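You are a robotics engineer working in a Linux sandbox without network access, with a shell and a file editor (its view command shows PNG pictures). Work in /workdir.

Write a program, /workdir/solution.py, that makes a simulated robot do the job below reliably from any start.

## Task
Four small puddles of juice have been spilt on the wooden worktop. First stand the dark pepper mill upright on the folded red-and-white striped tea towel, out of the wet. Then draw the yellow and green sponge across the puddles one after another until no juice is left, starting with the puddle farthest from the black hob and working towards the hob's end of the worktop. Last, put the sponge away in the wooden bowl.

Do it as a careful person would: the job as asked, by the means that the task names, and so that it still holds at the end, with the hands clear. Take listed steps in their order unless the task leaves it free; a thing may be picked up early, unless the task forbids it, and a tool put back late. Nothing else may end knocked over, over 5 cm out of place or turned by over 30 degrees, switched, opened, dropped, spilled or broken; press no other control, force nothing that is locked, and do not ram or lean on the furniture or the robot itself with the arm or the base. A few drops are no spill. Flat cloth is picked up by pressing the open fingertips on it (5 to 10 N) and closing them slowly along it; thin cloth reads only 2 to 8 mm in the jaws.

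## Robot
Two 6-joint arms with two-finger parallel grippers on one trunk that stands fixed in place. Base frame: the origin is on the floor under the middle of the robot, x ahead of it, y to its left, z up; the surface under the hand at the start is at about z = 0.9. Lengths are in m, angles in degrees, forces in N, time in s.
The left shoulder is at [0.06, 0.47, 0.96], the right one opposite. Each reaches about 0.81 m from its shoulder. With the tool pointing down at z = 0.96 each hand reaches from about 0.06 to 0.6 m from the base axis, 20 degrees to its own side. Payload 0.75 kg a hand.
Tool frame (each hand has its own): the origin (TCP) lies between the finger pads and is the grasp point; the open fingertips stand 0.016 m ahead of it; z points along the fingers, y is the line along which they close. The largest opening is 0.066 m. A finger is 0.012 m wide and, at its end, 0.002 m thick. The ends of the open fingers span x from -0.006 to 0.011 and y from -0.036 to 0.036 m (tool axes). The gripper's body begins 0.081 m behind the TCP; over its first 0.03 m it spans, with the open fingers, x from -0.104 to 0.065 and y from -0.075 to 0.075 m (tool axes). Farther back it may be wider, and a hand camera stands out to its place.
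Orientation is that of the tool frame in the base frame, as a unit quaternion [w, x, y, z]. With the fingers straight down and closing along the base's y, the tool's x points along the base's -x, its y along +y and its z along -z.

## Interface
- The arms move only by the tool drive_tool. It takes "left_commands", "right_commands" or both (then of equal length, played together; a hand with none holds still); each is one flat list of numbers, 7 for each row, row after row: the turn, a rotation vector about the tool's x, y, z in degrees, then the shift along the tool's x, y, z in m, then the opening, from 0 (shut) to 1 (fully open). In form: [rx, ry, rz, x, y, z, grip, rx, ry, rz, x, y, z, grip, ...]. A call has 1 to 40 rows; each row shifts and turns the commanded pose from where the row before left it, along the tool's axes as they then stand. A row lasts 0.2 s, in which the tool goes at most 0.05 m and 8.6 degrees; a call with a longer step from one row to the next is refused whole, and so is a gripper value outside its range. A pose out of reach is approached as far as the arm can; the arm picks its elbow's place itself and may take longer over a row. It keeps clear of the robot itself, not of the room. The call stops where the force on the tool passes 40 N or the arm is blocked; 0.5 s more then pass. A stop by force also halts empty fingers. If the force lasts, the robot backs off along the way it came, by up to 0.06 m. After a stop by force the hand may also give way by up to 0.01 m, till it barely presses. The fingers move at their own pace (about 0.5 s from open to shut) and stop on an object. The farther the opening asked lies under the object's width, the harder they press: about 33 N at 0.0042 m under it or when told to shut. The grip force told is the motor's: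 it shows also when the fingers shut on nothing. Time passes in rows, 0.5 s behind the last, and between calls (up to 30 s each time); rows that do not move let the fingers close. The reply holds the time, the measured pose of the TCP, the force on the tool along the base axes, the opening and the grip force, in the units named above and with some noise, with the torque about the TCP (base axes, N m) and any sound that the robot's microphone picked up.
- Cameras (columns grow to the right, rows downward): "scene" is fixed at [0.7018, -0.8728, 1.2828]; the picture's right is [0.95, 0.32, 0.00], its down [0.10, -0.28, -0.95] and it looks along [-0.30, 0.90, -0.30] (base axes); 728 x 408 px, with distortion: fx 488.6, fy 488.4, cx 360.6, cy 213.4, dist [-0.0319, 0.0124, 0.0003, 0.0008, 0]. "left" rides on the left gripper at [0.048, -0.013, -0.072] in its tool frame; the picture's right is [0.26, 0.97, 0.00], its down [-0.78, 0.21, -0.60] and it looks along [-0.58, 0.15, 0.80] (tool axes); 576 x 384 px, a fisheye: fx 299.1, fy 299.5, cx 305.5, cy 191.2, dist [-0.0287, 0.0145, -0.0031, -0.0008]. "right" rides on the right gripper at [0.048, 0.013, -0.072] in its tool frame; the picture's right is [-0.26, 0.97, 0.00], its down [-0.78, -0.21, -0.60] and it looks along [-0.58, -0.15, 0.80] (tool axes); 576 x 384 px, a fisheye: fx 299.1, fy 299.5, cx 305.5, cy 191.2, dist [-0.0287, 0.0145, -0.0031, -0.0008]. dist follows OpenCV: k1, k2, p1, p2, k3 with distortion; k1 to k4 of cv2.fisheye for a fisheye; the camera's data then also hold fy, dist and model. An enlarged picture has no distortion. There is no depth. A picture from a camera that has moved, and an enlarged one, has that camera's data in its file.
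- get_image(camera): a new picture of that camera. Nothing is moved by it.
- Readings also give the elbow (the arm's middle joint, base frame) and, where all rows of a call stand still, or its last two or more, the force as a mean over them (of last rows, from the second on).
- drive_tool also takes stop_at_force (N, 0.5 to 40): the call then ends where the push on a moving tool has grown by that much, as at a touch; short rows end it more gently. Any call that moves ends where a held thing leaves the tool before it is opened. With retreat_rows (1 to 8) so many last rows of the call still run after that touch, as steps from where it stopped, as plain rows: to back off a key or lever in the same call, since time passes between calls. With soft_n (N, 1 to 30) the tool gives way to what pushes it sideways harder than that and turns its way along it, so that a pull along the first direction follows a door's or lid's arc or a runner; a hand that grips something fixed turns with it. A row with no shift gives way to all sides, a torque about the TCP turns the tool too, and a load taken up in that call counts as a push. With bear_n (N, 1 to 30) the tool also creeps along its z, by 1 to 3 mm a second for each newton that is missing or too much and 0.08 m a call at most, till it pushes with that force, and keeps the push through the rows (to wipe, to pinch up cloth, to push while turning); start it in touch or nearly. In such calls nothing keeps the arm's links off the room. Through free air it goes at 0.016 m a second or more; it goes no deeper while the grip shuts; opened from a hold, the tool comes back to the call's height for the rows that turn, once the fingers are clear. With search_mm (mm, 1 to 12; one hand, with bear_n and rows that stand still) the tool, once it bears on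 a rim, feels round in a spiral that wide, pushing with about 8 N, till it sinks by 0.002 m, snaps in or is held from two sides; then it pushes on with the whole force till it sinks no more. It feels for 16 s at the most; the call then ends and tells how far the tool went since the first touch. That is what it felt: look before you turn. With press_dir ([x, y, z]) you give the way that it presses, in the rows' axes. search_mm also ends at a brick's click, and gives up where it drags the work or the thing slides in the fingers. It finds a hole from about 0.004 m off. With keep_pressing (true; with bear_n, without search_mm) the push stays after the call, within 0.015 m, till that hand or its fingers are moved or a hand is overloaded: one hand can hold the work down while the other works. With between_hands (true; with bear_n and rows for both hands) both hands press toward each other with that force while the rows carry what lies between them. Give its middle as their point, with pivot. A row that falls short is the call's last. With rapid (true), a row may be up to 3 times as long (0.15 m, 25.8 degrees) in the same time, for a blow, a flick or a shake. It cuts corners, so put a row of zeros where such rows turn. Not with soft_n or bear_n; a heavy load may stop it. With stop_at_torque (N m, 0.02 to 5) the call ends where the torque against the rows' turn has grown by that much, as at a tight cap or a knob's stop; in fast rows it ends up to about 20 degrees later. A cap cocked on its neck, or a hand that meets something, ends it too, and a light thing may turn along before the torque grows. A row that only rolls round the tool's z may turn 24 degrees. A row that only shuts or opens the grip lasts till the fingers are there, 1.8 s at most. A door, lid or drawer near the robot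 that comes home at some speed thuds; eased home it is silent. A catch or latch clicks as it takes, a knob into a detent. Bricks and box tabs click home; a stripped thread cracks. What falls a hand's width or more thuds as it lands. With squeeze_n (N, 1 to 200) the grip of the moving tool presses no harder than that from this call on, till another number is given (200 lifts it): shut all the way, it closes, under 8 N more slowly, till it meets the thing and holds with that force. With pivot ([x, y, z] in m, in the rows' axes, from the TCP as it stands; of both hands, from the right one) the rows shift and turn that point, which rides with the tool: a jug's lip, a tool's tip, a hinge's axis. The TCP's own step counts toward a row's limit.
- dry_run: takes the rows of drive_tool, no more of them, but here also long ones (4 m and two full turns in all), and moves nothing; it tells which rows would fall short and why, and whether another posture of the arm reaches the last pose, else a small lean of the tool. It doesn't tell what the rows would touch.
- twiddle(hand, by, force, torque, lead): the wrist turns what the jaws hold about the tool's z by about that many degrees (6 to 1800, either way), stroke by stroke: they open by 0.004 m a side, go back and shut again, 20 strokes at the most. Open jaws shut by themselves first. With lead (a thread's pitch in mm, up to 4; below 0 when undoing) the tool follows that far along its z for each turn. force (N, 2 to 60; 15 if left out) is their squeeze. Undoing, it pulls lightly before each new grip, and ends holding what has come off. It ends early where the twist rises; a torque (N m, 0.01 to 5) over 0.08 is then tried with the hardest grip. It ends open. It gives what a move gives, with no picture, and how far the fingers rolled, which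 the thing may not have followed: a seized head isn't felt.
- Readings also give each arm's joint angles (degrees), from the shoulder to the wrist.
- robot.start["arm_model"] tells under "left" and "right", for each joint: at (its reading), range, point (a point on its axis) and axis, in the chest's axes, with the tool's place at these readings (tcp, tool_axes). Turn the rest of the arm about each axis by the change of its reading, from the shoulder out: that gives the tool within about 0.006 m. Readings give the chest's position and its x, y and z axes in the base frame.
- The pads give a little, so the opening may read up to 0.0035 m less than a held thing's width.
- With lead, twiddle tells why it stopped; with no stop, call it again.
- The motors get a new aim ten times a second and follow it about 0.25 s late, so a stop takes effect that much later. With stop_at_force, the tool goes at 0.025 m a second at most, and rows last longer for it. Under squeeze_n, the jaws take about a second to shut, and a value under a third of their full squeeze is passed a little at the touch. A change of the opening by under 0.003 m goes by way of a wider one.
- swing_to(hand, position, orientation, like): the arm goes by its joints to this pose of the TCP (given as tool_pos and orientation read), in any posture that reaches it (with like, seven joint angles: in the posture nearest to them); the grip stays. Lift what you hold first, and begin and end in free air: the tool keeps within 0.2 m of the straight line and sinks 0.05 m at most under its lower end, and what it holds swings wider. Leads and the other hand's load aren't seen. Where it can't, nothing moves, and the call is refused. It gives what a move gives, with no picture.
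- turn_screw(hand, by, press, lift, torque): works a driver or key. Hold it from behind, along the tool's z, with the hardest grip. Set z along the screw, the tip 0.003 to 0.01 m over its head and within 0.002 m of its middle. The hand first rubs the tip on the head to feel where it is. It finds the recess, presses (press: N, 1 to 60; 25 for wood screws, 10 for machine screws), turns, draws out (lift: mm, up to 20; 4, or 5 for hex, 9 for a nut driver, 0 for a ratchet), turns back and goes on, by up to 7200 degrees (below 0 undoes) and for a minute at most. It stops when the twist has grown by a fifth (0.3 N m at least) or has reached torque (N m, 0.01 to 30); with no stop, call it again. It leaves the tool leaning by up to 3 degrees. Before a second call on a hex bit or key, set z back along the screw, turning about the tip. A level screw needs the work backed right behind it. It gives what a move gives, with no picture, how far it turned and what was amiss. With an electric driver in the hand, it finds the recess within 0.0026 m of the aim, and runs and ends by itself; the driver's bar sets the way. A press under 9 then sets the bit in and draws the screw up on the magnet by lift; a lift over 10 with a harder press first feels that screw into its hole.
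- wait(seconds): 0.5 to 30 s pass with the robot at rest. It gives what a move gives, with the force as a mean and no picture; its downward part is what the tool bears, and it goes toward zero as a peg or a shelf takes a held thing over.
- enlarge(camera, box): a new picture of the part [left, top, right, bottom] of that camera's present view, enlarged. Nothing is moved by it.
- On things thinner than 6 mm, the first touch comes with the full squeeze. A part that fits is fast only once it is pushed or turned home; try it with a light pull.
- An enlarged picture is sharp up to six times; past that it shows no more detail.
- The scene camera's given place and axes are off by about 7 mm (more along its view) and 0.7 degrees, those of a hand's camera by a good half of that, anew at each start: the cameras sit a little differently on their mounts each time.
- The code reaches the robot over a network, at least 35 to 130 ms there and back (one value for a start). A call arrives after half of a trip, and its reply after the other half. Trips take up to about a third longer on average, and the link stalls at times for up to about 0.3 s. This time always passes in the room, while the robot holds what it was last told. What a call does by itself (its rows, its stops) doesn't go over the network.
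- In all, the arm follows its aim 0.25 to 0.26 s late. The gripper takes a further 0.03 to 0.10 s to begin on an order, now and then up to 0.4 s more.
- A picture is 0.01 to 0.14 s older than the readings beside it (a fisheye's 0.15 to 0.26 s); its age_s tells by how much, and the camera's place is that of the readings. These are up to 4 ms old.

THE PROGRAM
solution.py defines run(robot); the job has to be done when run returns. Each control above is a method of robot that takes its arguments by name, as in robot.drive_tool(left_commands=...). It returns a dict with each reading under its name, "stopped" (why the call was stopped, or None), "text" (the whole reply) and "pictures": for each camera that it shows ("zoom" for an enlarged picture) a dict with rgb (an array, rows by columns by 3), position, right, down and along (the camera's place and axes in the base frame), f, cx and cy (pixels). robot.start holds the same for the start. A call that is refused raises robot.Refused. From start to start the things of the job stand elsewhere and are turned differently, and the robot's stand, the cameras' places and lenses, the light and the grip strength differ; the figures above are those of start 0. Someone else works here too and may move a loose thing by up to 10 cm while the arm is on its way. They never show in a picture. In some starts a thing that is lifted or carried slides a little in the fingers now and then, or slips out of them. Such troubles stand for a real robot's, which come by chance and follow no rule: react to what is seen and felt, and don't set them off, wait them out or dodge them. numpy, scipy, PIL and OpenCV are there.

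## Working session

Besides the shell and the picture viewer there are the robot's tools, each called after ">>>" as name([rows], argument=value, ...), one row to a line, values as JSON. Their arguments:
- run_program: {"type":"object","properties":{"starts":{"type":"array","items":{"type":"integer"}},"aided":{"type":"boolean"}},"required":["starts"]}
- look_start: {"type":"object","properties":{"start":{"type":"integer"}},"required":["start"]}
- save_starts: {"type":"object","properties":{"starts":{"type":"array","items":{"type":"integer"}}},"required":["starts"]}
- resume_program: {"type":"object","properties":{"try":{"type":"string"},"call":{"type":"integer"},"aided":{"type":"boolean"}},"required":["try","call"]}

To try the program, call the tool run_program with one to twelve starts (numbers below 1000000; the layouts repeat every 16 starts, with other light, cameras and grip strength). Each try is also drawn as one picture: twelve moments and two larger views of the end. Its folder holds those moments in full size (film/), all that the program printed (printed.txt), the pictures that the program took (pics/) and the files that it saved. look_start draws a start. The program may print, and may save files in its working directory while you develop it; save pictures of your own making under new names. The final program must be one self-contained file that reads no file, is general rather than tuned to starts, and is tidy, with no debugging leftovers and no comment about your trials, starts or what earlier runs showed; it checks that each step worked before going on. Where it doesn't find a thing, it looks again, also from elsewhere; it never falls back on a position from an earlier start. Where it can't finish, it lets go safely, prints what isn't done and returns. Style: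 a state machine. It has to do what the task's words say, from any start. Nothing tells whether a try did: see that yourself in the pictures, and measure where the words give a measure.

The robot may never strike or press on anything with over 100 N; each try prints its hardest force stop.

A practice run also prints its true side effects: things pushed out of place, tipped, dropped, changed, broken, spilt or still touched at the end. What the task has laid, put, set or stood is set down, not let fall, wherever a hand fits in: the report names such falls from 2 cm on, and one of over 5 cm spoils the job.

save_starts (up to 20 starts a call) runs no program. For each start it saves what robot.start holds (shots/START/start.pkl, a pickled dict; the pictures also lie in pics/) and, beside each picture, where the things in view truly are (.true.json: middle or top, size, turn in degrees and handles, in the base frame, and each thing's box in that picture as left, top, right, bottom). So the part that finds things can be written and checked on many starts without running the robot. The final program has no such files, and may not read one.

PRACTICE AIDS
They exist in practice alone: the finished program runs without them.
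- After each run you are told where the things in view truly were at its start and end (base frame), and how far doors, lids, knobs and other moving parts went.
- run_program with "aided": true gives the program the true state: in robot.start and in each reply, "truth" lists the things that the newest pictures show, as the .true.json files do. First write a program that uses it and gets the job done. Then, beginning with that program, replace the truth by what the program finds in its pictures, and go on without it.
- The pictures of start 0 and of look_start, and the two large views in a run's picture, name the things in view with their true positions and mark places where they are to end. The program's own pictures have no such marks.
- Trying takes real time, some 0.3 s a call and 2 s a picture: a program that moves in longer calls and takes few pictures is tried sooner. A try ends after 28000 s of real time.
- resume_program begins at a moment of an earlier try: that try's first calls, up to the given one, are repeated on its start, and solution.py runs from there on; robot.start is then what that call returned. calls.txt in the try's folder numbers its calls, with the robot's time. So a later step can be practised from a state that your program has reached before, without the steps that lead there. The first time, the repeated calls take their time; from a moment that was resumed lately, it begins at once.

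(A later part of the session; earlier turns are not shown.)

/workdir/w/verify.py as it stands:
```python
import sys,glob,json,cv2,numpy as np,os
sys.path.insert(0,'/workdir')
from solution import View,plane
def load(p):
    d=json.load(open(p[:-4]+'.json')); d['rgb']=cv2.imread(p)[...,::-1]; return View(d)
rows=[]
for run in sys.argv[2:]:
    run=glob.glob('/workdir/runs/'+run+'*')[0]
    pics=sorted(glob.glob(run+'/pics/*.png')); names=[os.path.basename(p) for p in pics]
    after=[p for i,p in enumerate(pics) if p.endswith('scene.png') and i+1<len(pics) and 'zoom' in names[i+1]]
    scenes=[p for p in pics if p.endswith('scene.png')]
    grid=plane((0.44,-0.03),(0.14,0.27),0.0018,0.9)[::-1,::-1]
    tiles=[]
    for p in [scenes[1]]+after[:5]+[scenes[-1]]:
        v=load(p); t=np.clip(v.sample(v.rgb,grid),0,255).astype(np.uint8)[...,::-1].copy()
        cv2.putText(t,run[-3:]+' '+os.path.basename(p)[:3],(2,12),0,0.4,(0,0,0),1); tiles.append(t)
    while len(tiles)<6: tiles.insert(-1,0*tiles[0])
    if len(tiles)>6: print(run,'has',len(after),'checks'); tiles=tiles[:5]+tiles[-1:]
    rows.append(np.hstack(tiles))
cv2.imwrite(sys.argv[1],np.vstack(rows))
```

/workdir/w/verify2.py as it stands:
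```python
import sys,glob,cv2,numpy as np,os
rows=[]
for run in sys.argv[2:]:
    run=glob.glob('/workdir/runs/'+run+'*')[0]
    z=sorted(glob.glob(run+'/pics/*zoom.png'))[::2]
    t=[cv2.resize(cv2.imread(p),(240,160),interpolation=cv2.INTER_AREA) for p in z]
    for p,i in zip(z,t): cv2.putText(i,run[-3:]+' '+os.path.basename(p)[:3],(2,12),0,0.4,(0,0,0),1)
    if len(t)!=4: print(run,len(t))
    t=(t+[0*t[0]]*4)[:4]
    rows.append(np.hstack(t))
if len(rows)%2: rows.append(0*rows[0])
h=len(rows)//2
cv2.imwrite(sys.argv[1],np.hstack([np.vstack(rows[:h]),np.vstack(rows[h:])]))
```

```bash
cd /workdir; sed -n 1340,1663p solution.py
```

```text
    # -- moving

    def travel(self, arm, pose, speed=0.16):
        if max(np.divide(arm.true(arm.aim).apart(pose), (0.002, 1))) > 1:
            arm.move(*arm.route(pose, self.obstacles()), speed=speed, pause=2)

    def survey_pose(self, arm, index, shift=0.0):
        (x, y, z), heading, tilt = self.SURVEY[index]
        return Pose.aimed((x + shift, arm.side * y, z + shift), arm.side * heading, tilt)

    def park(self, arm):
        self.travel(arm, self.survey_pose(arm, 0), 0.2)

    def back_off(self, arm):
        """Draw the empty hand out along its fingers from what is between or under them."""
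        pose = arm.true(arm.aim)
        if pose.p[2] < TOP + 0.13:
            arm.move(pose.shifted(-0.075 * pose.R[:, 2]), speed=0.06)

    def leave_sponge(self, release):
        """Open the jaws here, rise just clear and sway. The sponge has to stay put; else they work it loose."""
        arm = self.right
        bed = release.drawn_back(0, -SPONGE_DROP)
        low, clear = bed.drawn_back(0, 0.007), bed.drawn_back(0, 0.031)

        def swayed(side):
            arm.move(clear.shifted(0.004 * UP + 0.01 * side * bed.R[:, 1]), speed=0.04, pause=3)
            return arm.snap()

        arm.move(release, speed=0.04, pause=1)
        if arm.held:
            self.things[SPONGE.name] = arm.carried()._replace(p=at_height(arm.carried().p, TOP))
        arm.let_go()
        for twist in (6, -6, 10, -10, 14, -14):
            arm.move(clear, speed=0.04)
            views = [swayed(1)]
            for side in (-1, 1):
                views.append(swayed(side))
                if sponge_stayed(views[-2:], bed.p):
                    return
            arm.move(clear, low, Pose.aimed(bed.p + 0.002 * UP, bed.heading + twist, bed.tilt), low, speed=0.04)
        sponge = self.thing(SPONGE)
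        arm.take(sponge._replace(p=at_height(sponge.p, arm.pose.p[2] - SPONGE_GRIP_HEIGHT)), SPONGE_SQUEEZE, 0.01)
        raise Setback("the sponge sticks in the open fingers")

    def lay_sponge_back(self):
        """Lay the sponge down where it was taken from."""
        self.travel(self.right, self.plan.drawn_back(0.005, 0.03), 0.1)
        self.leave_sponge(self.plan.drawn_back(0, SPONGE_DROP))
        self.back_off(self.right)

    def over_bowl(self):
        return self.thing(BOWL).beside(self.right.carried().p) < -0.04

    def wiping_reach(self):
        return max([span(puddle.mean(0), self.right.chain.shoulder) + 0.025 for puddle in self.puddles], default=0.6)

    # -- states

    def choose(self):
        if self.puddles is None:
            return self.survey
        if not self.mill_done:
            return self.carry_mill if self.left.held else self.approach_mill
        if self.sponge_done:
            return self.inspect
        if not self.right.held:
            return self.approach_sponge
        if self.puddles:
            return self.wipe
        return self.release_sponge if self.over_bowl() else self.carry_sponge

    def survey(self):
        """Look over the worktop with both hands, calibrate them on its grain and find everything."""
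        shift = (0.0, -0.03, 0.02)[(self.visits[self.survey] - 1) % 3]
        for arm in self.arms:
            self.park(arm)
        scene, views = View(self.robot.get_image(camera="scene")["pictures"]["scene"]), {}
        for arm in self.arms:
            views[arm] = []
            for index in range(len(self.SURVEY)):
                arm.move(self.survey_pose(arm, index, shift), pause=2)
                views[arm].append(arm.snap())
            self.park(arm)
        self.worktop = Worktop()
        if not calibrate(self.arms, self.worktop, views, [scene]):
            raise Setback("the pictures of the worktop do not fit together")
        self.scene_fix = scene.pose @ scene.given.inverse()
        views = views[self.left] + views[self.right]
        for shape in (MILL, TOWEL, SPONGE, BOWL):
            found = find(shape, views + [scene])
            if not found:
                raise Setback(f"the {shape.name} is not to be seen")
            self.things[shape.name] = found
        puddles, hob = find_puddles(views, self.obstacles())[:self.PUDDLES], find_hob(views)
        if len(puddles) < self.PUDDLES or hob is None:
            raise Setback("the puddles or the hob are not to be seen")
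        self.puddles = sorted(puddles, key=lambda puddle: -span(puddle.mean(0), hob))
        return self.choose

    def approach_mill(self):
        self.park(self.right)
        self.plan = plan_mill_grip(self.left, self.thing(MILL), self.obstacles(MILL))
        self.travel(self.left, self.left.eased(self.plan.drawn_back(0.125, 0.085)))
        return self.grip_mill if self.seen_in_place(self.left, MILL, 0.015) else self.approach_mill

    def grip_mill(self):
        arm = self.left

        def grip():
            return Pose(at_height(self.thing(MILL).p, self.plan.p[2]), self.plan.R)

        arm.move(grip().drawn_back(0.062, 0.025), speed=0.08, pause=2)
        if not self.seen_in_place(arm, MILL, 0.009 + 0.001 * self.visits[self.grip_mill]):
            return self.approach_mill
        arm.move(grip().drawn_back(0.042, 0.012), speed=0.05)
        arm.settle(grip().drawn_back(0.042, 0.012))
        arm.move(grip(), speed=0.04, pause=1)
        if not arm.take(self.thing(MILL), 200, 0.15) or arm.gap < 0.05:
            arm.let_go()
            raise Setback("the grip missed the pepper mill")
        return self.carry_mill

    def carry_mill(self):
        """Take the mill upright over the towel in short steps, and set out afresh if it slides in the fingers."""
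        arm = self.left
        self.plan = plan_mill_place(arm, self.thing(TOWEL), self.obstacles(TOWEL))
        foot, last = arm.pose @ arm.hold, self.plan.drawn_back(0, 0.024)
        first = Pose(at_height(foot.p, last.p[2]), foot.R)
        for share in np.linspace(0, 1, int(span(first.p, last.p) / 0.025) + 2):
            arm.move(arm.holding(first.toward(last, share)), speed=0.06)
            if self.mill_has_slid():
                return self.carry_mill
        moved = self.look_for(TOWEL, self.right) > 0.02
        return self.carry_mill if self.mill_has_slid() or moved else self.place_mill

    def place_mill(self):
        arm = self.left
        if not arm.set_down(arm.holding(self.plan)):
            raise Setback("the pepper mill did not touch down")
        self.things[MILL.name] = Sighting(MILL, self.plan.p, 0.0)
        arm.let_go()
        arm.move(arm.true(arm.aim).drawn_back(0.05, 0.025), speed=0.05)
        arm.move(arm.eased(Pose.aimed(arm.pose.drawn_back(0.02, 0.1).p, arm.pose.heading, 25)), pause=2)
        return self.check_mill

    def check_mill(self):
        views = [self.hand_view(self.left), self.hand_view(self.right), self.scene_view()]
        self.sight(TOWEL, views)
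        if self.sight(MILL, views) is None:
            self.look_for(MILL, *self.arms)
        self.mill_done = self.thing(TOWEL).beside(self.thing(MILL).p) < -0.04
        return self.choose

    def approach_sponge(self):
        """Plan a grip, or a shove if the sponge lies badly for one, and look at it from near by."""
        sponge, things = self.thing(SPONGE), self.obstacles(SPONGE)
        risk, first = plan_sponge_grip(self.right, sponge, things, self.wiping_reach())
        arm, last = self.right, None
        if risk > min(0.9 + 0.08 * self.shoves, WORST_RISK):
            juice = [puddle.mean(0) for puddle in self.puddles]
            shove = plan_shove(self.arms, self.right, sponge, things, juice, self.wiping_reach())
            if not shove and risk > WORST_RISK:
                self.look_for(SPONGE, *self.arms)
                raise Setback("the sponge is out of reach")
            arm, first, last = shove or (arm, first, last)
        self.plan = arm, sponge.pose.inverse() @ first, last
        self.park(self.left if arm is self.right else self.right)
        self.travel(arm, arm.eased(Pose.aimed(at_height(first.drawn_back(0.08, 0).p, TOP + 0.135),
                                              first.heading, min(first.tilt, 38))))
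        if not self.seen_in_place(arm, SPONGE, 0.012):
            return self.approach_sponge
        return self.shove_sponge if last else self.grip_sponge

    def shove_sponge(self):
        arm, hold, last = self.plan
        arm.move((self.thing(SPONGE).pose @ hold).drawn_back(0.045, 0.04), speed=0.08, pause=2)
        if not self.seen_in_place(arm, SPONGE, 0.012):
            return self.approach_sponge
        first = self.thing(SPONGE).pose @ hold
        deeper = -0.0015 * min(self.shoves, 2) * UP
        self.shoves += 1
        arm.set_grip(SHOVING_GAP)
        arm.move(first.drawn_back(0, 0.018), first.shifted(deeper), last.shifted(deeper), last.drawn_back(0, 0.02),
                 speed=0.05)
        foot = last @ hold.inverse()
        self.things[SPONGE.name] = Sighting(SPONGE, at_height(foot.p, TOP), heading_of(foot.R[:, 0]))
        arm.let_go()
        arm.move(arm.eased(Pose.aimed(last.drawn_back(0.08, 0.09).p, last.heading, 38)), pause=2)
        if self.sight(SPONGE, [self.hand_view(arm)]) is None:
            self.look_for(SPONGE, arm)
        return self.approach_sponge

    def grip_sponge(self):
        arm, hold, _ = self.plan
        arm.move((self.thing(SPONGE).pose @ hold).drawn_back(0.045, 0.05), speed=0.08, pause=2)
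        if not self.seen_in_place(arm, SPONGE, 0.01):
            return self.approach_sponge
        way = plan_straddle(arm, self.thing(SPONGE).pose @ hold, self.thing(SPONGE), self.obstacles(SPONGE))
        grip = self.plan = way[-1]
        lags = []
        for pose in way:
            arm.move(pose, speed=0.03)
            lags.append(arm.pose.p[2] - pose.p[2])
        if lags[-1] > lags[1] + min(0.003 + 0.0002 * self.visits[self.grip_sponge], 0.0045):
            self.leave_sponge(grip.drawn_back(0, SPONGE_DROP))
            raise Setback("a finger caught on the sponge's edge")
        if not arm.take(self.thing(SPONGE)._replace(p=(grip @ hold.inverse()).p), SPONGE_SQUEEZE, 0.01):
            raise Setback("the grip missed the sponge")
        gap = arm.gap
        arm.move(grip.drawn_back(0.005, 0.02), speed=0.04)
        self.shoves = 0
        return self.choose if arm.gap > gap - 0.008 else self.regrip_sponge

    def wipe(self):
        """Draw the sponge to and fro across the first puddle, then take it out of the way."""
        arm = self.right
        juice = self.puddles[0] if self.remnant is None else self.remnant
        start, end = plan_stroke(arm, juice, self.puddles[1:], self.obstacles())
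        press = -(0.007 if self.strokes % 2 else 0.004) * UP
        self.travel(arm, start.drawn_back(0.005, 0.022), 0.1)
        arm.move(start.shifted(press), end.shifted(press), speed=0.05)
        arm.move(start.shifted(press), start.drawn_back(0.005, 0.025), speed=0.05)
        self.strokes += 1
        self.travel(arm, plan_withdrawal(arm, self.puddles[0], self.obstacles()), 0.1)
        return self.check_puddle

    def check_puddle(self):
        puddle, remains = self.puddles[0], []
        middle = puddle.mean(0)
        for swing in (-8, 10, -20):
            self.travel(self.left, vantage(self.left, middle, swing, 0.23, 0.55))
            views = {"left": self.hand_view(self.left), "scene": self.scene_view()}
            remains = [juice_left(self.close_up(name, view, middle, 0.09), puddle) for name, view in views.items()]
            remains = [part for part in remains if part is not None]
            if remains:
                break
        self.remnant = max(remains, key=len, default=puddle)
        dry = len(self.remnant) <= 15 * (self.strokes - 1)
        if not dry and self.strokes < self.STROKES:
            return self.wipe if self.strokes % 2 else self.regrip_sponge
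        self.juice_stayed |= not dry
        self.puddles, self.remnant, self.strokes = self.puddles[1:], None, 0
        return self.choose

    def regrip_sponge(self):
        self.lay_sponge_back()
        return self.approach_sponge

    def carry_sponge(self):
        """Wait in front of the bowl till it is seen to stay where it is, then lift the sponge over its rim."""
        arm = self.right
        self.look_for(BOWL, self.left)
        self.travel(arm, plan_release(arm, self.thing(BOWL)).drawn_back(0.15, 0), 0.1)
        if self.look_for(BOWL, self.left) > 0.012:
            return self.carry_sponge
        release = plan_release(arm, self.thing(BOWL))
        above = Pose(at_height(release.p, TOP + BOWL.height + 0.062), release.R)
        arm.move(above.drawn_back(0.14, 0), above, speed=0.08)
        return self.release_sponge

    def release_sponge(self):
        release = plan_release(self.right, self.thing(BOWL))
        self.leave_sponge(release)
        self.right.move(release.drawn_back(0.02, 0.06), speed=0.06)
        return self.check_sponge

    def check_sponge(self):
        """With the right hand away, the left one or the scene camera has to see the sponge's colours in the bowl."""
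        self.park(self.right)
        self.look_for(BOWL, self.left)
        bowl = self.thing(BOWL)
        grid = plane(bowl.p, 0.07, 0.002, TOP + 0.055)
        counts = [np.sum((view.sample(green_or_yellow(view), grid) > 0.5) & (bowl.beside(grid) < -0.005))
                  for view in (self.hand_view(self.left), self.scene_view())]
        self.sponge_done = max(counts) * 0.002 ** 2 > 0.3 * SPONGE.size[0] * SPONGE.size[1]
        if not self.sponge_done:
            self.look_for(SPONGE, *self.arms)
        return self.choose

    def inspect(self):
        """See that the pepper mill still stands on the towel."""
        self.travel(self.left, vantage(self.left, self.thing(MILL).p, -20))
        self.check_mill()
        return self.finish if self.mill_done else self.choose

    def finish(self):
        for arm in self.arms:
            self.park(arm)

    def recover(self):
        """Free the hands that hold nothing, and find out where a lost thing has got to."""
        for arm in self.arms:
            if not (arm.held and arm.gripping):
                lost = arm.held
                if lost:
                    foot = (arm.pose @ arm.hold).p
                    self.things[lost.name] = self.thing(lost)._replace(p=at_height(foot, TOP))
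                arm.let_go()
                self.back_off(arm)
                if lost and arm is self.right and not self.puddles:
                    return self.check_sponge
                if lost:
                    self.look_for(lost, arm)
        return self.choose

    def give_up(self):
        """Put down what is held and take the hands away."""
        with suppress(Setback):
            if self.right.held and not self.over_bowl():
                self.lay_sponge_back()
        with suppress(Setback):
            if self.left.held:
                mill = self.left.carried()
                self.left.set_down(self.left.holding(mill._replace(p=at_height(mill.p, self.level_at(mill.p))).pose))
        for arm in self.arms:
            with suppress(Setback):
                arm.let_go()
                self.back_off(arm)
                self.park(arm)


def run(robot):
    Job(robot).run()
```

View /workdir/runs/056_start5017/film.png

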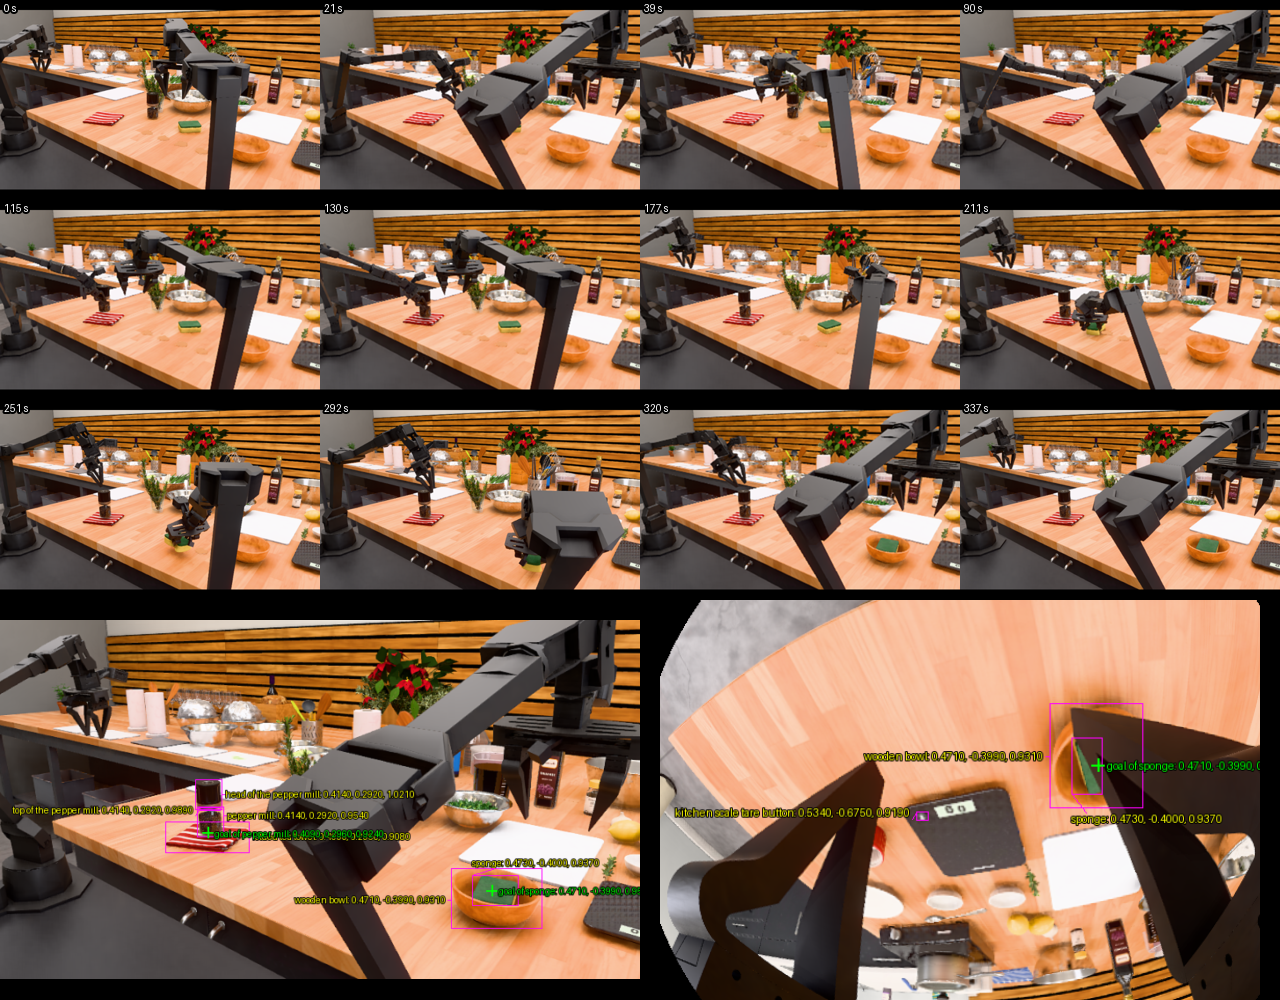

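```bash
cd /workdir; S="056_start412 056_start413 056_start414 056_start415 $(for i in $(seq 5016 5023); do echo 056_start$i; done)"; python3 w/verify.py w/a.png $S; python3 w/verify2.py w/b.png $S; ls -t w | head -70 | tr '\n' ' '; echo; ls src; cat w/build.sh; ls runs/056_start5017; ls runs | sed 's/_start.*//' | sort | uniq -c | tail -30 | tr '\n' ' '
```

```text
b.png a.png final_v2.py t_tilt.py mill_only.py mill_inj.py t_lean9.py t_lean8.py t_lean7.py t_lean6.py t_lean5.py t_lean4.py t_lean3.py src_v1 t_lean2.py t_lean.py t_held.py mill_data.py verify2.py verify.py final_v1.py lint.py brief.sh t_stay.py stick1.py stick.py stick_bowl.py st.py bst.sh inject.py t_side.py es.sh entry.py t_sway.py t_inhand.py binj.sh t_moved.py t_205.py t_z.py t_exp3.py t_exp2.py t_exp.py t_wet.py t_drop.py t_o.py job_e.py ed.py t_y.py t_e.py pick.py t_b.py t_m3.py milltruth.pkl t_m2.py t_h2.py t_h.py t_m.py t_g2.py job3.py t_g.py track.py t_j.py t_k.py juice2.pkl t_j2.py juice.pkl zooms.py t_d.py dev_tail.py t_find.py 
00_head.py
10_geometry.py
20_view.py
30_worktop.py
40_arm.py
50_find.py
55_plan.py
60_job.py
#!/bin/bash
# build.sh JOBFILE : development build;  build.sh final : the clean program
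cd /workdir
if [ "$1" = final ]; then cat src/[0-9]*.py | grep -v '^ *dbg(' > solution.py
elif [ -z "$1" ]; then cat src/[0-9]*.py w/dev_tail.py > solution.py
else cat src/[0-5]*.py "$1" w/dev_tail.py > solution.py; fi
python3 -m py_compile solution.py
calls.txt
film
film.png
pics
printed.txt
solution.py
      4 027       3 028       4 029       5 030       5 031       5 032       1 033       4 034       4 035       4 036       3 037       3 038       1 039       8 040       8 041       1 042       1 043       4 044       4 045       4 046       8 047       8 048       8 049       8 050       2 051       2 052       6 053       5 054      12 055      12 056 
```

View /workdir/w/a.png

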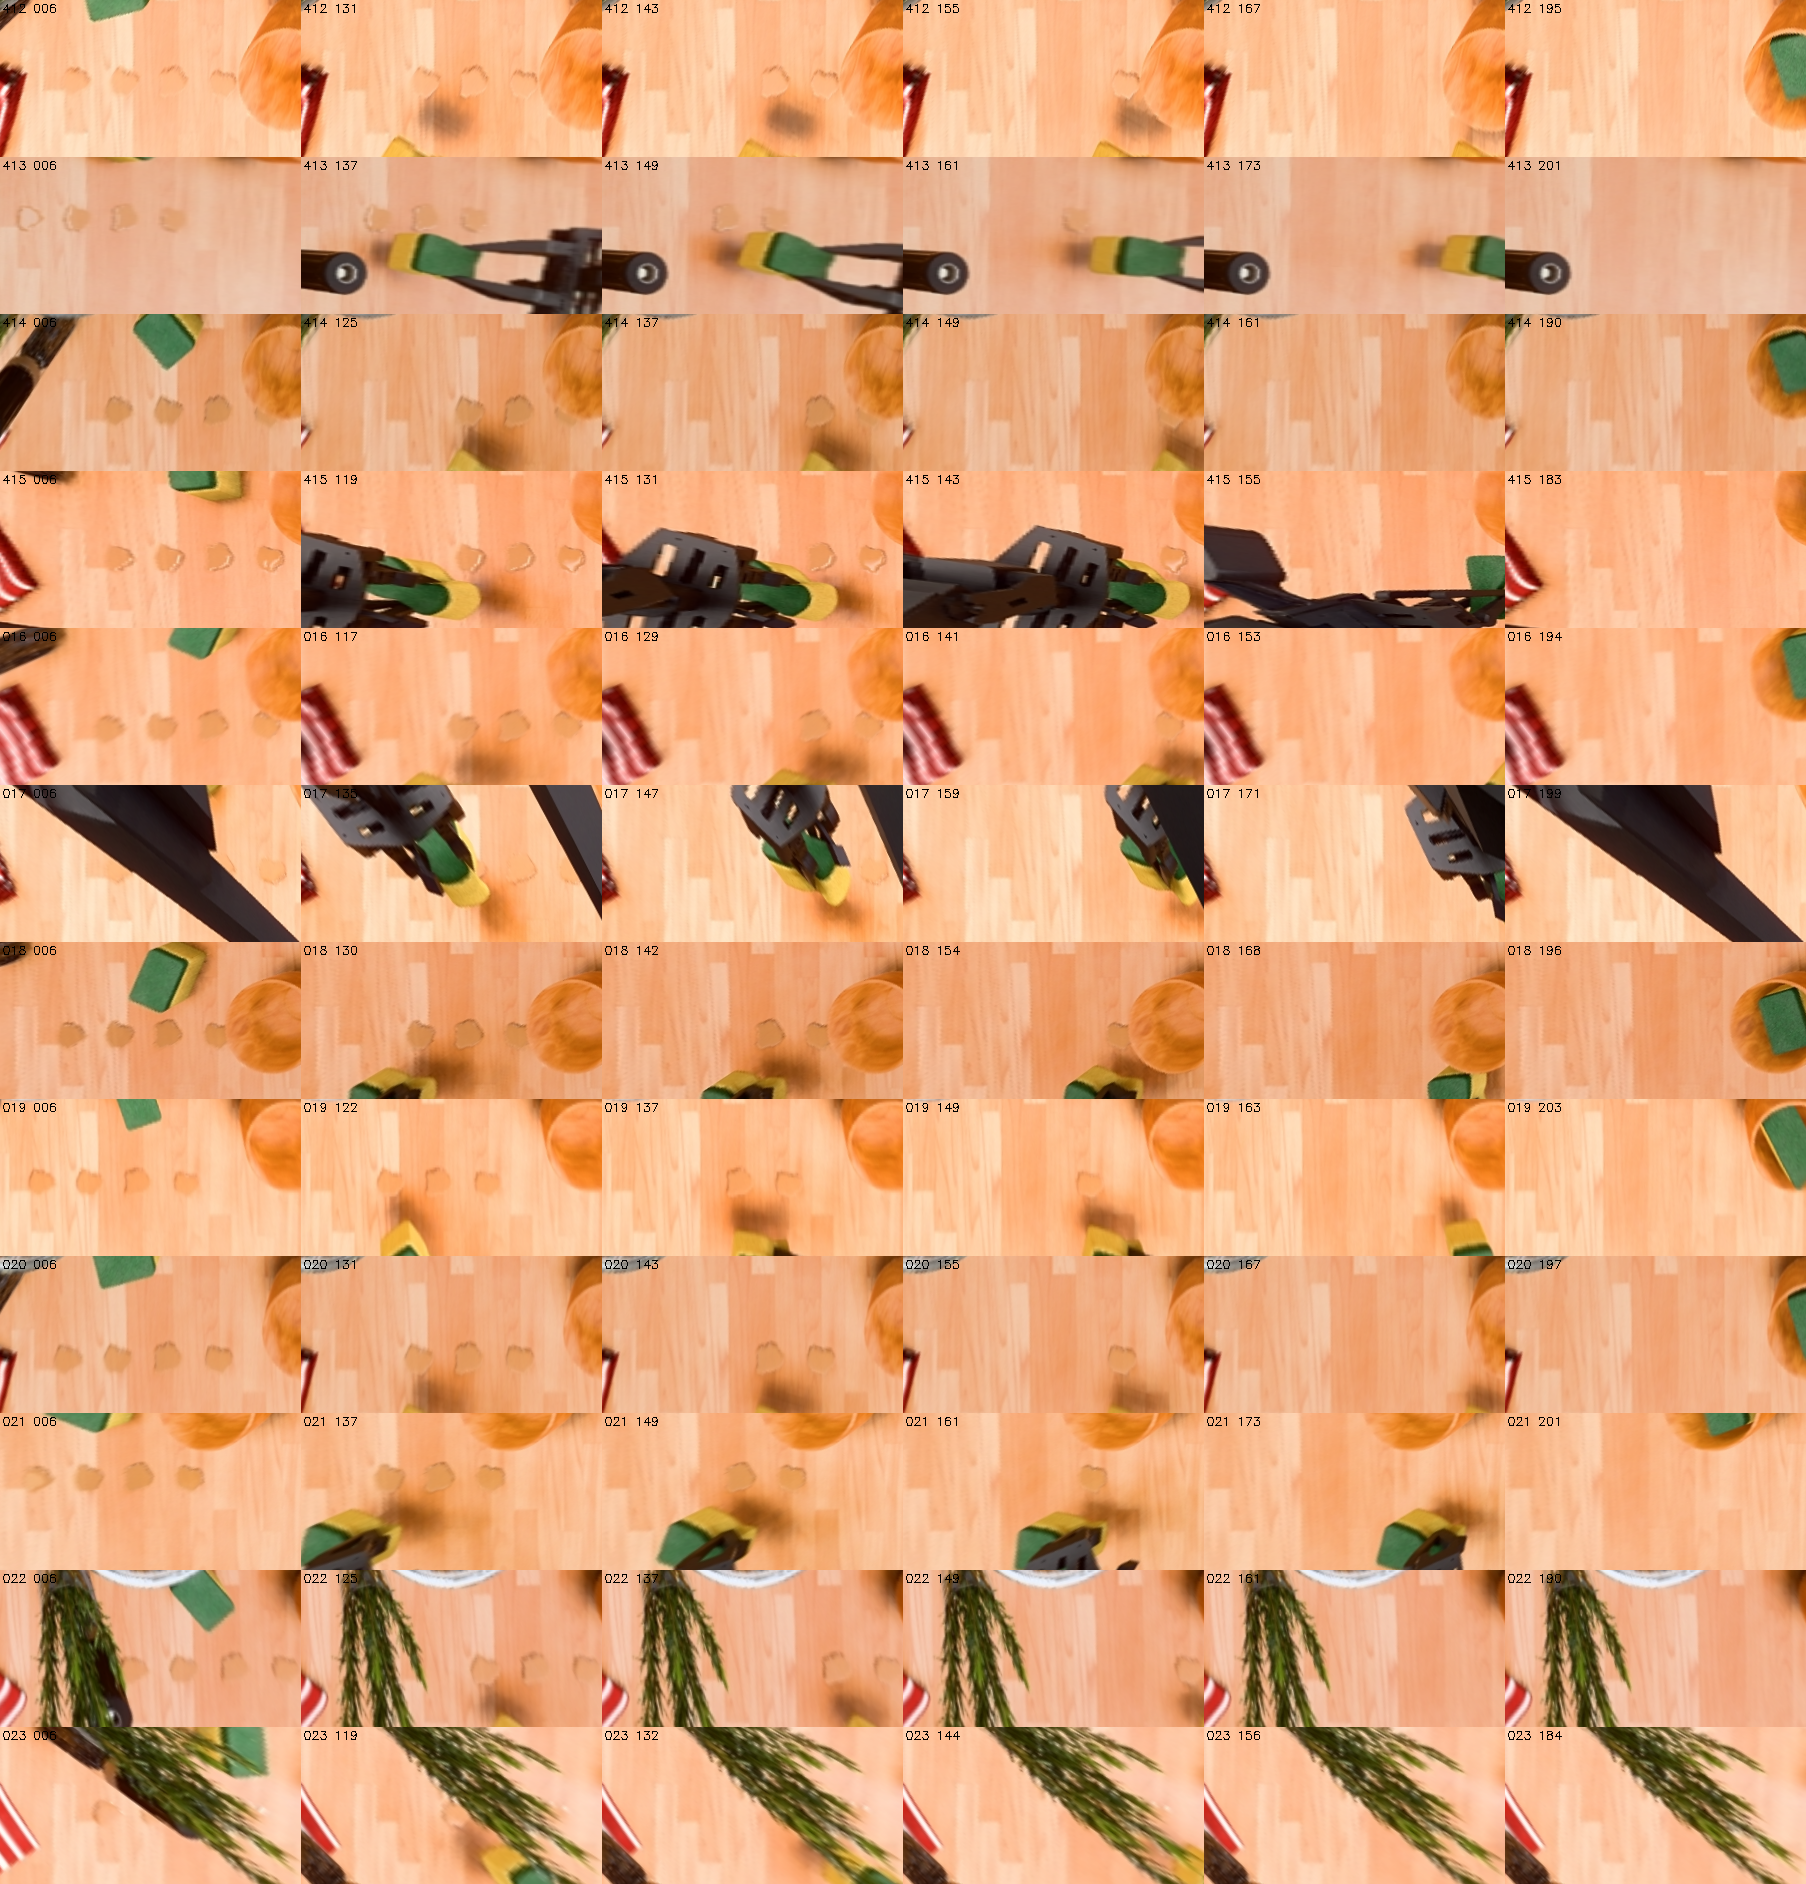

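View /workdir/w/b.png

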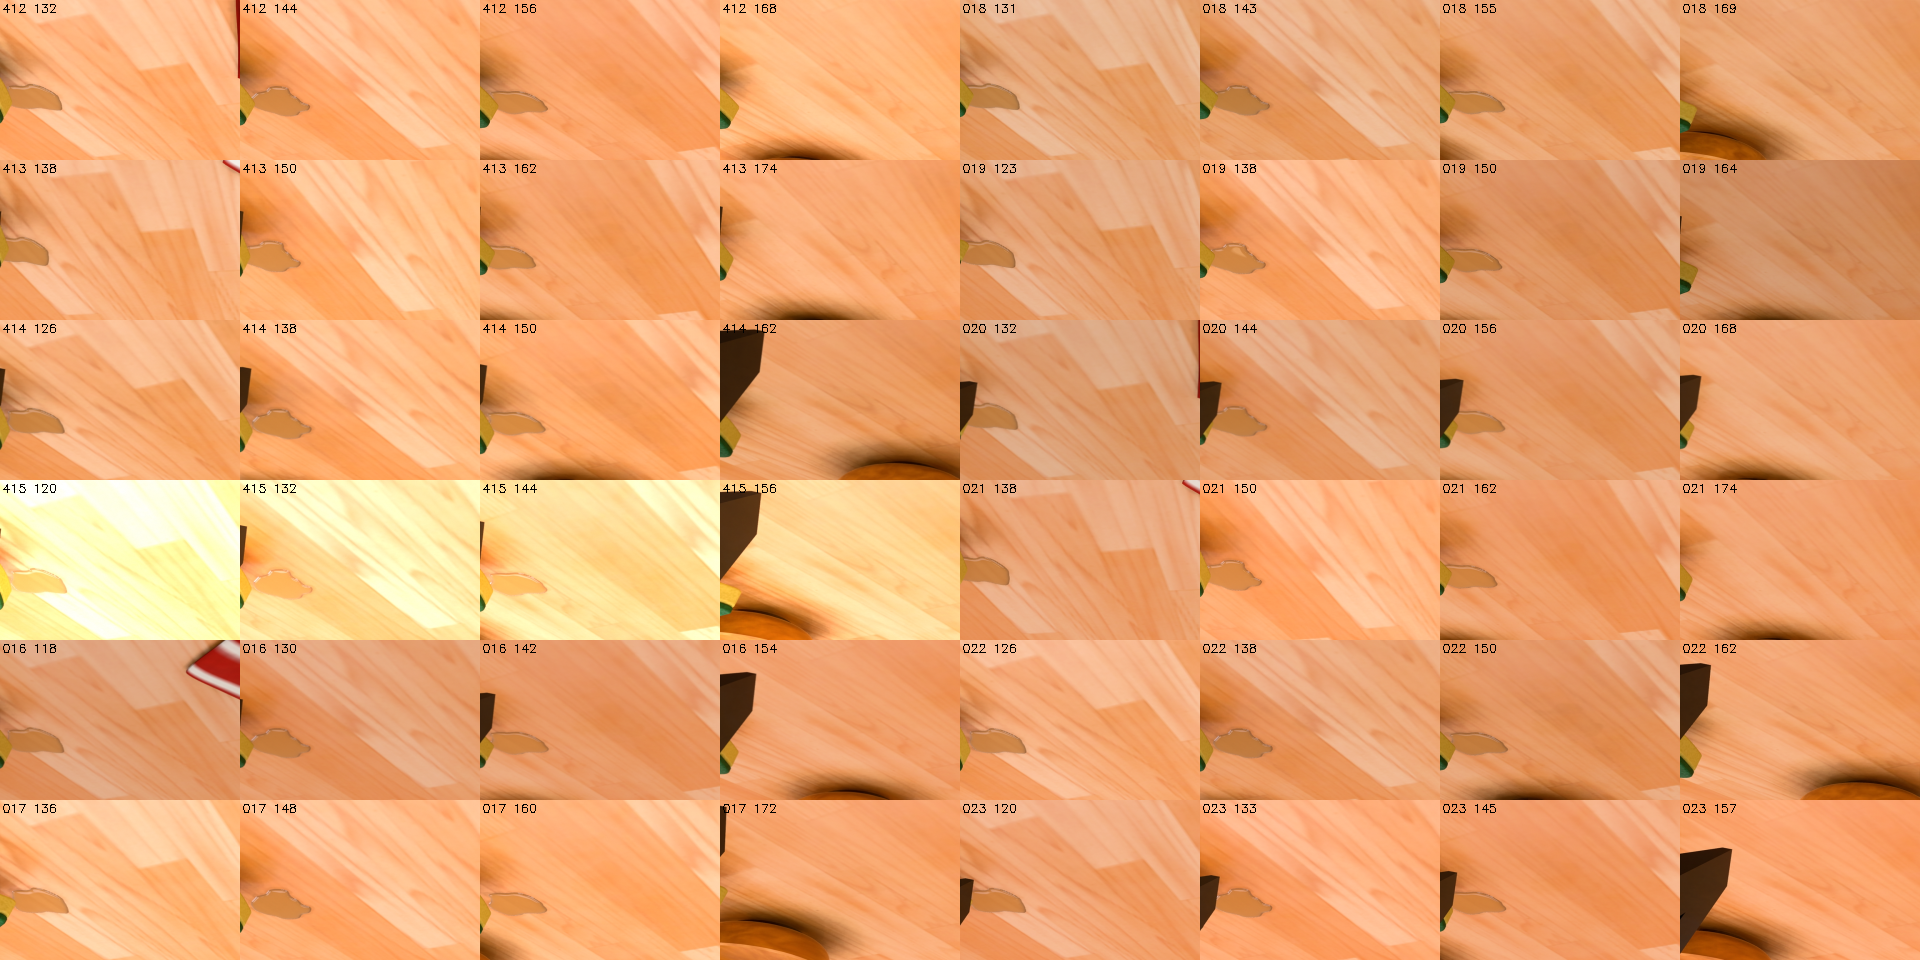

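```bash
cd /workdir; cat w/dev_tail.py; echo ------; cat w/stick_bowl.py; echo ------; cat w/bst.sh; echo -----; cat w/st.py; echo ----; cat w/stick.py | head -80; echo; tail -45 runs/056_start5019/calls.txt | cut -c1-150
```

```text
# ---- development harness
import pickle as _pickle, time as _time, traceback as _tb
_LOG = []
_NOTES = []
def dbg(*a):
    _NOTES.append(f"[{sum(1 for _ in _LOG)}] " + " ".join(str(np.round(x, 4)) if isinstance(x, (np.ndarray, float)) else str(x) for x in a))
def _pack(r):
    r = dict(r)
    r["pictures"] = {k: dict(v, rgb=cv2.imencode(".png", v["rgb"])[1]) for k, v in r.get("pictures", {}).items()}
    return r
class _Spy:
    def __init__(self, robot):
        self._r = robot; self.start = robot.start; self.Refused = robot.Refused; self.truth = None
    def __getattr__(self, name):
        def call(**k):
            r = getattr(self._r, name)(**k)
            _LOG.append((name, k, _pack(r)))
            if r.get("truth"): self.truth = {t["name"]: t for t in r["truth"]}
            if r.get("stopped"): dbg("STOPPED", r["stopped"])
            return r
        return call
_run = run
def run(robot):
    t = _time.process_time()
    try:
        _run(_Spy(robot))
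    except Exception:
        dbg(_tb.format_exc()); print("CRASH", _tb.format_exc()[-400:])
    dbg("cpu", _time.process_time() - t)
    _pickle.dump(dict(start=_pack(robot.start), log=_LOG), open("log.pkl", "wb"))
    open("notes.txt", "w").write("\n".join(_NOTES) + "\n")
def peek(job, arm, name):
    if not job.robot.start.get("truth"): return ""
    job.robot.get_image(camera=arm.name)
    t = (job.robot.truth or {}).get(name)
    return t and {k: v for k, v in t.items() if k not in ("box", "name", "size")}, arm.pose.p.round(4), arm.gap, arm.squeeze
------

# ---- release experiment (development only)
import json
_rng = np.random.default_rng()
def _truth(job):
    t = job.robot.truth["sponge"]; c = np.array(t["corners"])
    e = [c[1] - c[0], c[2] - c[1]]; e = max(e, key=np.linalg.norm)
    return np.array(t["centre"]), heading_of(e), t["top_z"]
def _grip(self, tilt, offset, height, squeeze=9):
    arm = self.right
    for k in range(3):
        arm.let_go()
        c, yaw, top = _truth(self)
        sponge = Sighting(SPONGE, c - 0.016 * UP, yaw)
        radial = bearing(arm, sponge.p); along = radial + wrapped(yaw - radial, 180)
        g = Pose.aimed(sponge.p + height * UP - offset * level(along), along, tilt)
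        hold = sponge.pose.inverse() @ g
        arm.move(g.drawn_back(0.035, 0.05), speed=0.1, pause=2)
        found = find(SPONGE, [self.hand_view(arm)], sponge.p, 0.02, sponge.p[2])
        if found and span(found.p, sponge.p) < 0.01: sponge = found._replace(yaw=yaw + wrapped(found.yaw - yaw, 180))
        self.things["sponge"] = sponge
        way = plan_straddle(arm, sponge.pose @ hold, sponge, [])
        arm.move(*way, speed=0.03)
        c2, _, top2 = _truth(self)
        if top2 < top + 0.005 and arm.take(sponge._replace(p=(way[-1] @ hold.inverse()).p), squeeze, 0.01): return way[-1]
        dbg("REL entry-caught", top, top2)
        arm.let_go(); arm.move(way[-1].drawn_back(0, 0.035), speed=0.04)
def _loosen(self, rest, where):
    arm = self.right
    for k in range(10):
        if not _riding(self, rest): return True
        name = _rng.choice(list(LOOSEN))
        arm.move(rest, speed=0.04); LOOSEN[name](arm, rest, _rng.choice([-1, 1])); arm.move(rest, rest.drawn_back(0, 0.032), speed=0.04)
        dbg("LOOSEN", where + name, "STUCK" if _riding(self, rest) else "free")
def _riding(self, rest):
    arm = self.right; c, _, top = _truth(self)
    if top - c[2] < 0.022 and c[2] < (0.9395 if self.thing(BOWL).beside(c) < 0 else 0.9175): return False
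    here = arm.true(arm.aim)
    arm.move(here.shifted(0.008 * here.R[:, 1]), speed=0.04); a = _truth(self)[0]
    arm.move(here.shifted(-0.008 * here.R[:, 1]), speed=0.04); b = _truth(self)[0]
    arm.move(here, speed=0.04)
    return span(a, b) > 0.0025
def cycle(self):
    arm = self.right
    self.n = getattr(self, "n", 0) + 1
    if self.n > CYCLES: return None
    self.visits.clear(); self.setbacks.clear()
    P = params()
    if _truth(self)[2] > 0.937: dbg("REL abort"); return None
    grip = _grip(self, P["tilt"], P["offset"], P["height"], P["squeeze"])
    if not grip: return None
    side = grip.shifted(0.04 * grip.R[:, 1])
    arm.follow(arm.line([grip.drawn_back(0, 0.02), side.drawn_back(0, 0.02), side.shifted(-0.004 * UP), grip.shifted(-0.004 * UP), side.shifted(-0.004 * UP), grip.drawn_back(0, 0.025)], 0.06))
    bowl = self.thing(BOWL)._replace(p=at_height(self.robot.truth["wooden bowl"]["centre"], TOP) + [*_rng.normal(0, 0.003, 2), 0])
    pose = release(arm, bowl, P)
    above = Pose(at_height(pose.p, TOP + BOWL.height + 0.062), pose.R)
    arm.move(arm.true(arm.aim).drawn_back(0, 0.07), above, speed=0.1)
    arm.move(pose, speed=0.04, pause=1)
    c0, _, t0 = _truth(self); gap = arm.gap
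    arm.let_go()
    c1, _, t1 = _truth(self)
    leave(self, arm, pose, P)
    c2, _, t2 = _truth(self)
    stuck = _riding(self, pose)
    dbg("REL", "STUCK" if stuck else "free", json.dumps(dict(P, gap=gap, z0=c0[2], pitch=round(t0 - c0[2], 3), fell=round(c0[2] - c1[2], 3), z=[c0[2], c1[2], c2[2]], top=[t0, t1, t2])))
    if not _loosen(self, pose, "bowl-"): return None
    arm.move(pose.drawn_back(0.02, 0.06), speed=0.06)
    c, _, top = _truth(self)
    dbg("END", c[2], top, round(span(c, bowl.p), 3))
    if top - c[2] > 0.034: dbg("REL leaning"); return None
    grip = _grip(self, 24, 0.0, 0.028)
    if not grip: return None
    point = np.array([_rng.uniform(0.5, 0.56), _rng.uniform(-0.1, 0.0), TOP])
    while self.thing(BOWL).beside(point) < 0.13: point[1] += 0.01
    goal = arm.holding(Sighting(SPONGE, point, bearing(arm, point) + _rng.uniform(-15, 10)).pose)
    goal = arm.chain.drawn_in(goal, 0.56)
    arm.move(grip.drawn_back(0, 0.07), Pose(at_height(goal.p, grip.p[2] + 0.07), goal.R), goal.drawn_back(0, 0.02), speed=0.1)
    arm.move(goal.drawn_back(0, 0.008), speed=0.04)
    arm.let_go(); arm.move(goal.drawn_back(0, 0.035), speed=0.04)
    dbg("LOOSEN table-first", "STUCK" if _riding(self, goal) else "free")
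    return self.cycle if _loosen(self, goal, "table-") else None
def room(arm, bowl, pose):
    wall = np.linspace((0.055, 0.015), (0.073, 0.06), 12); hand = pose.place(arm.HAND) - bowl.p
    return KDTree(wall).query(np.c_[np.hypot(hand[:, 0], hand[:, 1]), hand[:, 2]])[0].min()
def _re(arm, g, s):
    arm.set_grip(0.05); arm.set_grip(OPENING)
LOOSEN = dict(
    twist=lambda arm, g, s: arm.move(Pose.aimed(g.p - 0.005 * UP, g.heading + 10 * s, g.tilt), speed=0.04),
    reclose=_re)
Job.cycle = cycle
_survey = Job.survey
def survey(self):
    _survey(self); self.mill_done = True; self.robot.get_image(camera="scene")
    return self.approach_sponge
Job.survey = survey
Job.grip_sponge = lambda self: self.cycle
Job.choose = lambda self: self.survey if self.puddles is None else self.cycle
------
#!/bin/bash
cd /workdir; cat src/[0-9]*.py w/$1 w/stick.py w/dev_tail.py | sed 's/    _pickle.dump(dict(start.*/    pass/; s/_LOG.append((name, k, _pack(r)))/_LOG.append(0)/' > solution.py; python3 -m py_compile solution.py
-----
import sys,glob,json,collections,numpy as np
R=[];L=collections.Counter()
for p in sys.argv[1:]:
  for f in sorted(glob.glob(f'/workdir/runs/{p}*/notes.txt')):
    s=''
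    for l in open(f):
        w=l.split(None,3)
        if len(w)>3 and w[1]=='REL' and w[2] in('STUCK','free'): R.append(dict(json.loads(w[3]),stuck=w[2]=='STUCK'));s+=w[2][0]
        elif len(w)>2 and w[1]=='REL': s+='('+w[2]+')'
        elif len(w)>3 and w[1]=='LOOSEN': L[w[2],w[3].strip()]+=1
        elif 'SETBACK' in l or 'Error' in l: s+='!'+l.strip()[:60]
    print(f.split('/')[-2],s)
for k in R[0]:
    if k in('z','top','stuck','rel','gap2'): continue
    v=[r[k] for r in R]
    if len(set(v))<7: groups=[(x,[r for r in R if r[k]==x]) for x in sorted(set(v))]
    else:
        e=np.percentile(v,[0,20,40,60,80,100]);e[-1]+=1e-9;groups=[(round(a,4),[r for r in R if a<=r[k]<b]) for a,b in zip(e,e[1:])]
    print(k,' '.join(f"{x}:{sum(r['stuck'] for r in g)}/{len(g)}" for x,g in groups))
print({n:f"{L[n,'free']}/{L[n,'free']+L[n,'STUCK']}" for n in {a for a,_ in L}})
----

# ---- release experiment (development only)
import json
_rng = np.random.default_rng()
def _truth(job):
    t = job.robot.truth["sponge"]; c = np.array(t["corners"])
    e = [c[1] - c[0], c[2] - c[1]]; e = max(e, key=np.linalg.norm)
    return np.array(t["centre"]), heading_of(e), t["top_z"]
def _grip(self, tilt, offset, height, squeeze=9):
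    arm = self.right
    for k in range(3):
        arm.let_go()
        c, yaw, top = _truth(self)
        sponge = Sighting(SPONGE, c - 0.016 * UP, yaw)
        radial = bearing(arm, sponge.p); along = radial + wrapped(yaw - radial, 180)
        g = Pose.aimed(sponge.p + height * UP - offset * level(along), along, tilt)
        hold = sponge.pose.inverse() @ g
        arm.move(g.drawn_back(0.035, 0.05), speed=0.1, pause=2)
        found = find(SPONGE, [self.hand_view(arm)], sponge.p, 0.02, sponge.p[2])
        if found and span(found.p, sponge.p) < 0.01: sponge = found._replace(yaw=yaw + wrapped(found.yaw - yaw, 180))
        self.things["sponge"] = sponge
        way = plan_straddle(arm, sponge.pose @ hold, sponge, [])
        arm.move(*way, speed=0.03)
        c2, _, top2 = _truth(self)
        if top2 < top + 0.005 and arm.take(sponge._replace(p=(way[-1] @ hold.inverse()).p), squeeze, 0.01): return way[-1]
        dbg("REL entry-caught", top, top2)
        arm.let_go(); arm.move(way[-1].drawn_back(0, 0.035), speed=0.04)
def _loosen(self, rest, where):
    arm = self.right
    for k in range(10):
        if not _riding(self, rest): return True
        name = _rng.choice(list(LOOSEN))
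        arm.move(rest, speed=0.04); LOOSEN[name](arm, rest, _rng.choice([-1, 1])); arm.move(rest, rest.drawn_back(0, 0.032), speed=0.04)
        dbg("LOOSEN", where + name, "STUCK" if _riding(self, rest) else "free")
def _riding(self, rest):
    arm = self.right; c, _, top = _truth(self)
    if top - c[2] < 0.022 and c[2] < (0.9395 if self.thing(BOWL).beside(c) < 0 else 0.9175): return False
    here = arm.true(arm.aim)
    arm.move(here.shifted(0.008 * here.R[:, 1]), speed=0.04); a = _truth(self)[0]
    arm.move(here.shifted(-0.008 * here.R[:, 1]), speed=0.04); b = _truth(self)[0]
    arm.move(here, speed=0.04)
    return span(a, b) > 0.0025
def cycle(self):
    arm = self.right
    self.n = getattr(self, "n", 0) + 1
    if self.n > CYCLES: return None
    self.visits.clear(); self.setbacks.clear()
    P = params()
    if _truth(self)[2] > 0.937: dbg("REL abort"); return None
    grip = _grip(self, P["tilt"], P["offset"], P["height"], P["squeeze"])
    if not grip: return None
    g0 = arm.gap
    point = np.array([_rng.uniform(0.5, 0.55), _rng.uniform(-0.08, 0.0), TOP])
    while self.thing(BOWL).beside(point) < 0.14: point[1] += 0.01
    goal = arm.holding(Sighting(SPONGE, point, bearing(arm, point) + _rng.uniform(-15, 10)).pose)
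    a, b = goal.shifted(0.04 * goal.R[:, 1] - P["press"] * UP), goal.shifted(-0.04 * goal.R[:, 1] - P["press"] * UP)
    arm.follow(arm.line([grip.drawn_back(0, 0.02), a.drawn_back(0, 0.025), a, b, a, goal.drawn_back(0, 0.035)], 0.06))
    pose = goal.drawn_back(0, P["above"])
    arm.move(pose, speed=0.04, pause=1)
    c0, _, t0 = _truth(self); gap = arm.gap; lag = arm.pose.p[2] - pose.p[2]
    arm.let_go()
    c1, _, t1 = _truth(self)
    arm.move(pose.drawn_back(0, 0.025), speed=0.04)
    c2, _, t2 = _truth(self)
    stuck = t2 > 0.936
    dbg("REL", "STUCK" if stuck else "free", json.dumps(dict(P, g0=g0, gap=gap, lag=round(lag, 4), z0=c0[2], pitch=round(t0 - c0[2], 3), fell=round(c0[2] - c1[2], 3),
        overlap=round(0.932 - pose.place((0.011, 0, 0.016))[2] - lag, 4), z=[c0[2], c1[2], c2[2]], top=[t0, t1, t2])))
    for k in range(8):
        if _truth(self)[2] < 0.936: return self.cycle
        arm.move(goal, speed=0.04); LOOSEN["twist"](arm, goal, (-1) ** k); arm.move(goal, goal.drawn_back(0, 0.032), speed=0.04)
        dbg("LOOSEN twist", "STUCK" if _truth(self)[2] > 0.936 else "free")
def room(arm, bowl, pose):
    wall = np.linspace((0.055, 0.015), (0.073, 0.06), 12); hand = pose.place(arm.HAND) - bowl.p
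    return KDTree(wall).query(np.c_[np.hypot(hand[:, 0], hand[:, 1]), hand[:, 2]])[0].min()
def _re(arm, g, s):
    arm.set_grip(0.05); arm.set_grip(OPENING)
LOOSEN = dict(
    twist=lambda arm, g, s: arm.move(Pose.aimed(g.p - 0.005 * UP, g.heading + 10 * s, g.tilt), speed=0.04),
    reclose=_re)
Job.cycle = cycle

134 265.8 s drive_tool
135 269.5 s drive_tool
136 272.3 s drive_tool
137 272.4 s get_image
138 273.6 s get_image
139 273.7 s enlarge
140 274.0 s enlarge
141 276.7 s drive_tool
142 276.8 s get_image
143 277.8 s get_image
144 281.8 s drive_tool
145 282.0 s get_image
146 283.0 s get_image
147 285.2 s drive_tool
148 287.9 s drive_tool
149 290.3 s drive_tool
150 291.4 s drive_tool
151 292.6 s drive_tool
152 294.4 s drive_tool
153 294.6 s get_image
154 296.6 s drive_tool
155 296.8 s get_image
156 298.8 s drive_tool
157 298.9 s get_image
158 300.2 s drive_tool
159 301.7 s drive_tool
160 303.3 s drive_tool
161 304.9 s drive_tool
162 306.4 s drive_tool
163 308.2 s drive_tool
164 308.3 s get_image
165 310.4 s drive_tool
166 310.5 s get_image
167 312.4 s drive_tool
168 317.0 s drive_tool
169 317.1 s get_image
170 318.3 s get_image
171 319.0 s get_image
172 320.0 s get_image
173 325.4 s drive_tool
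174 325.5 s get_image
175 327.2 s get_image
176 328.0 s get_image
177 334.1 s drive_tool
178 336.5 s drive_tool
```

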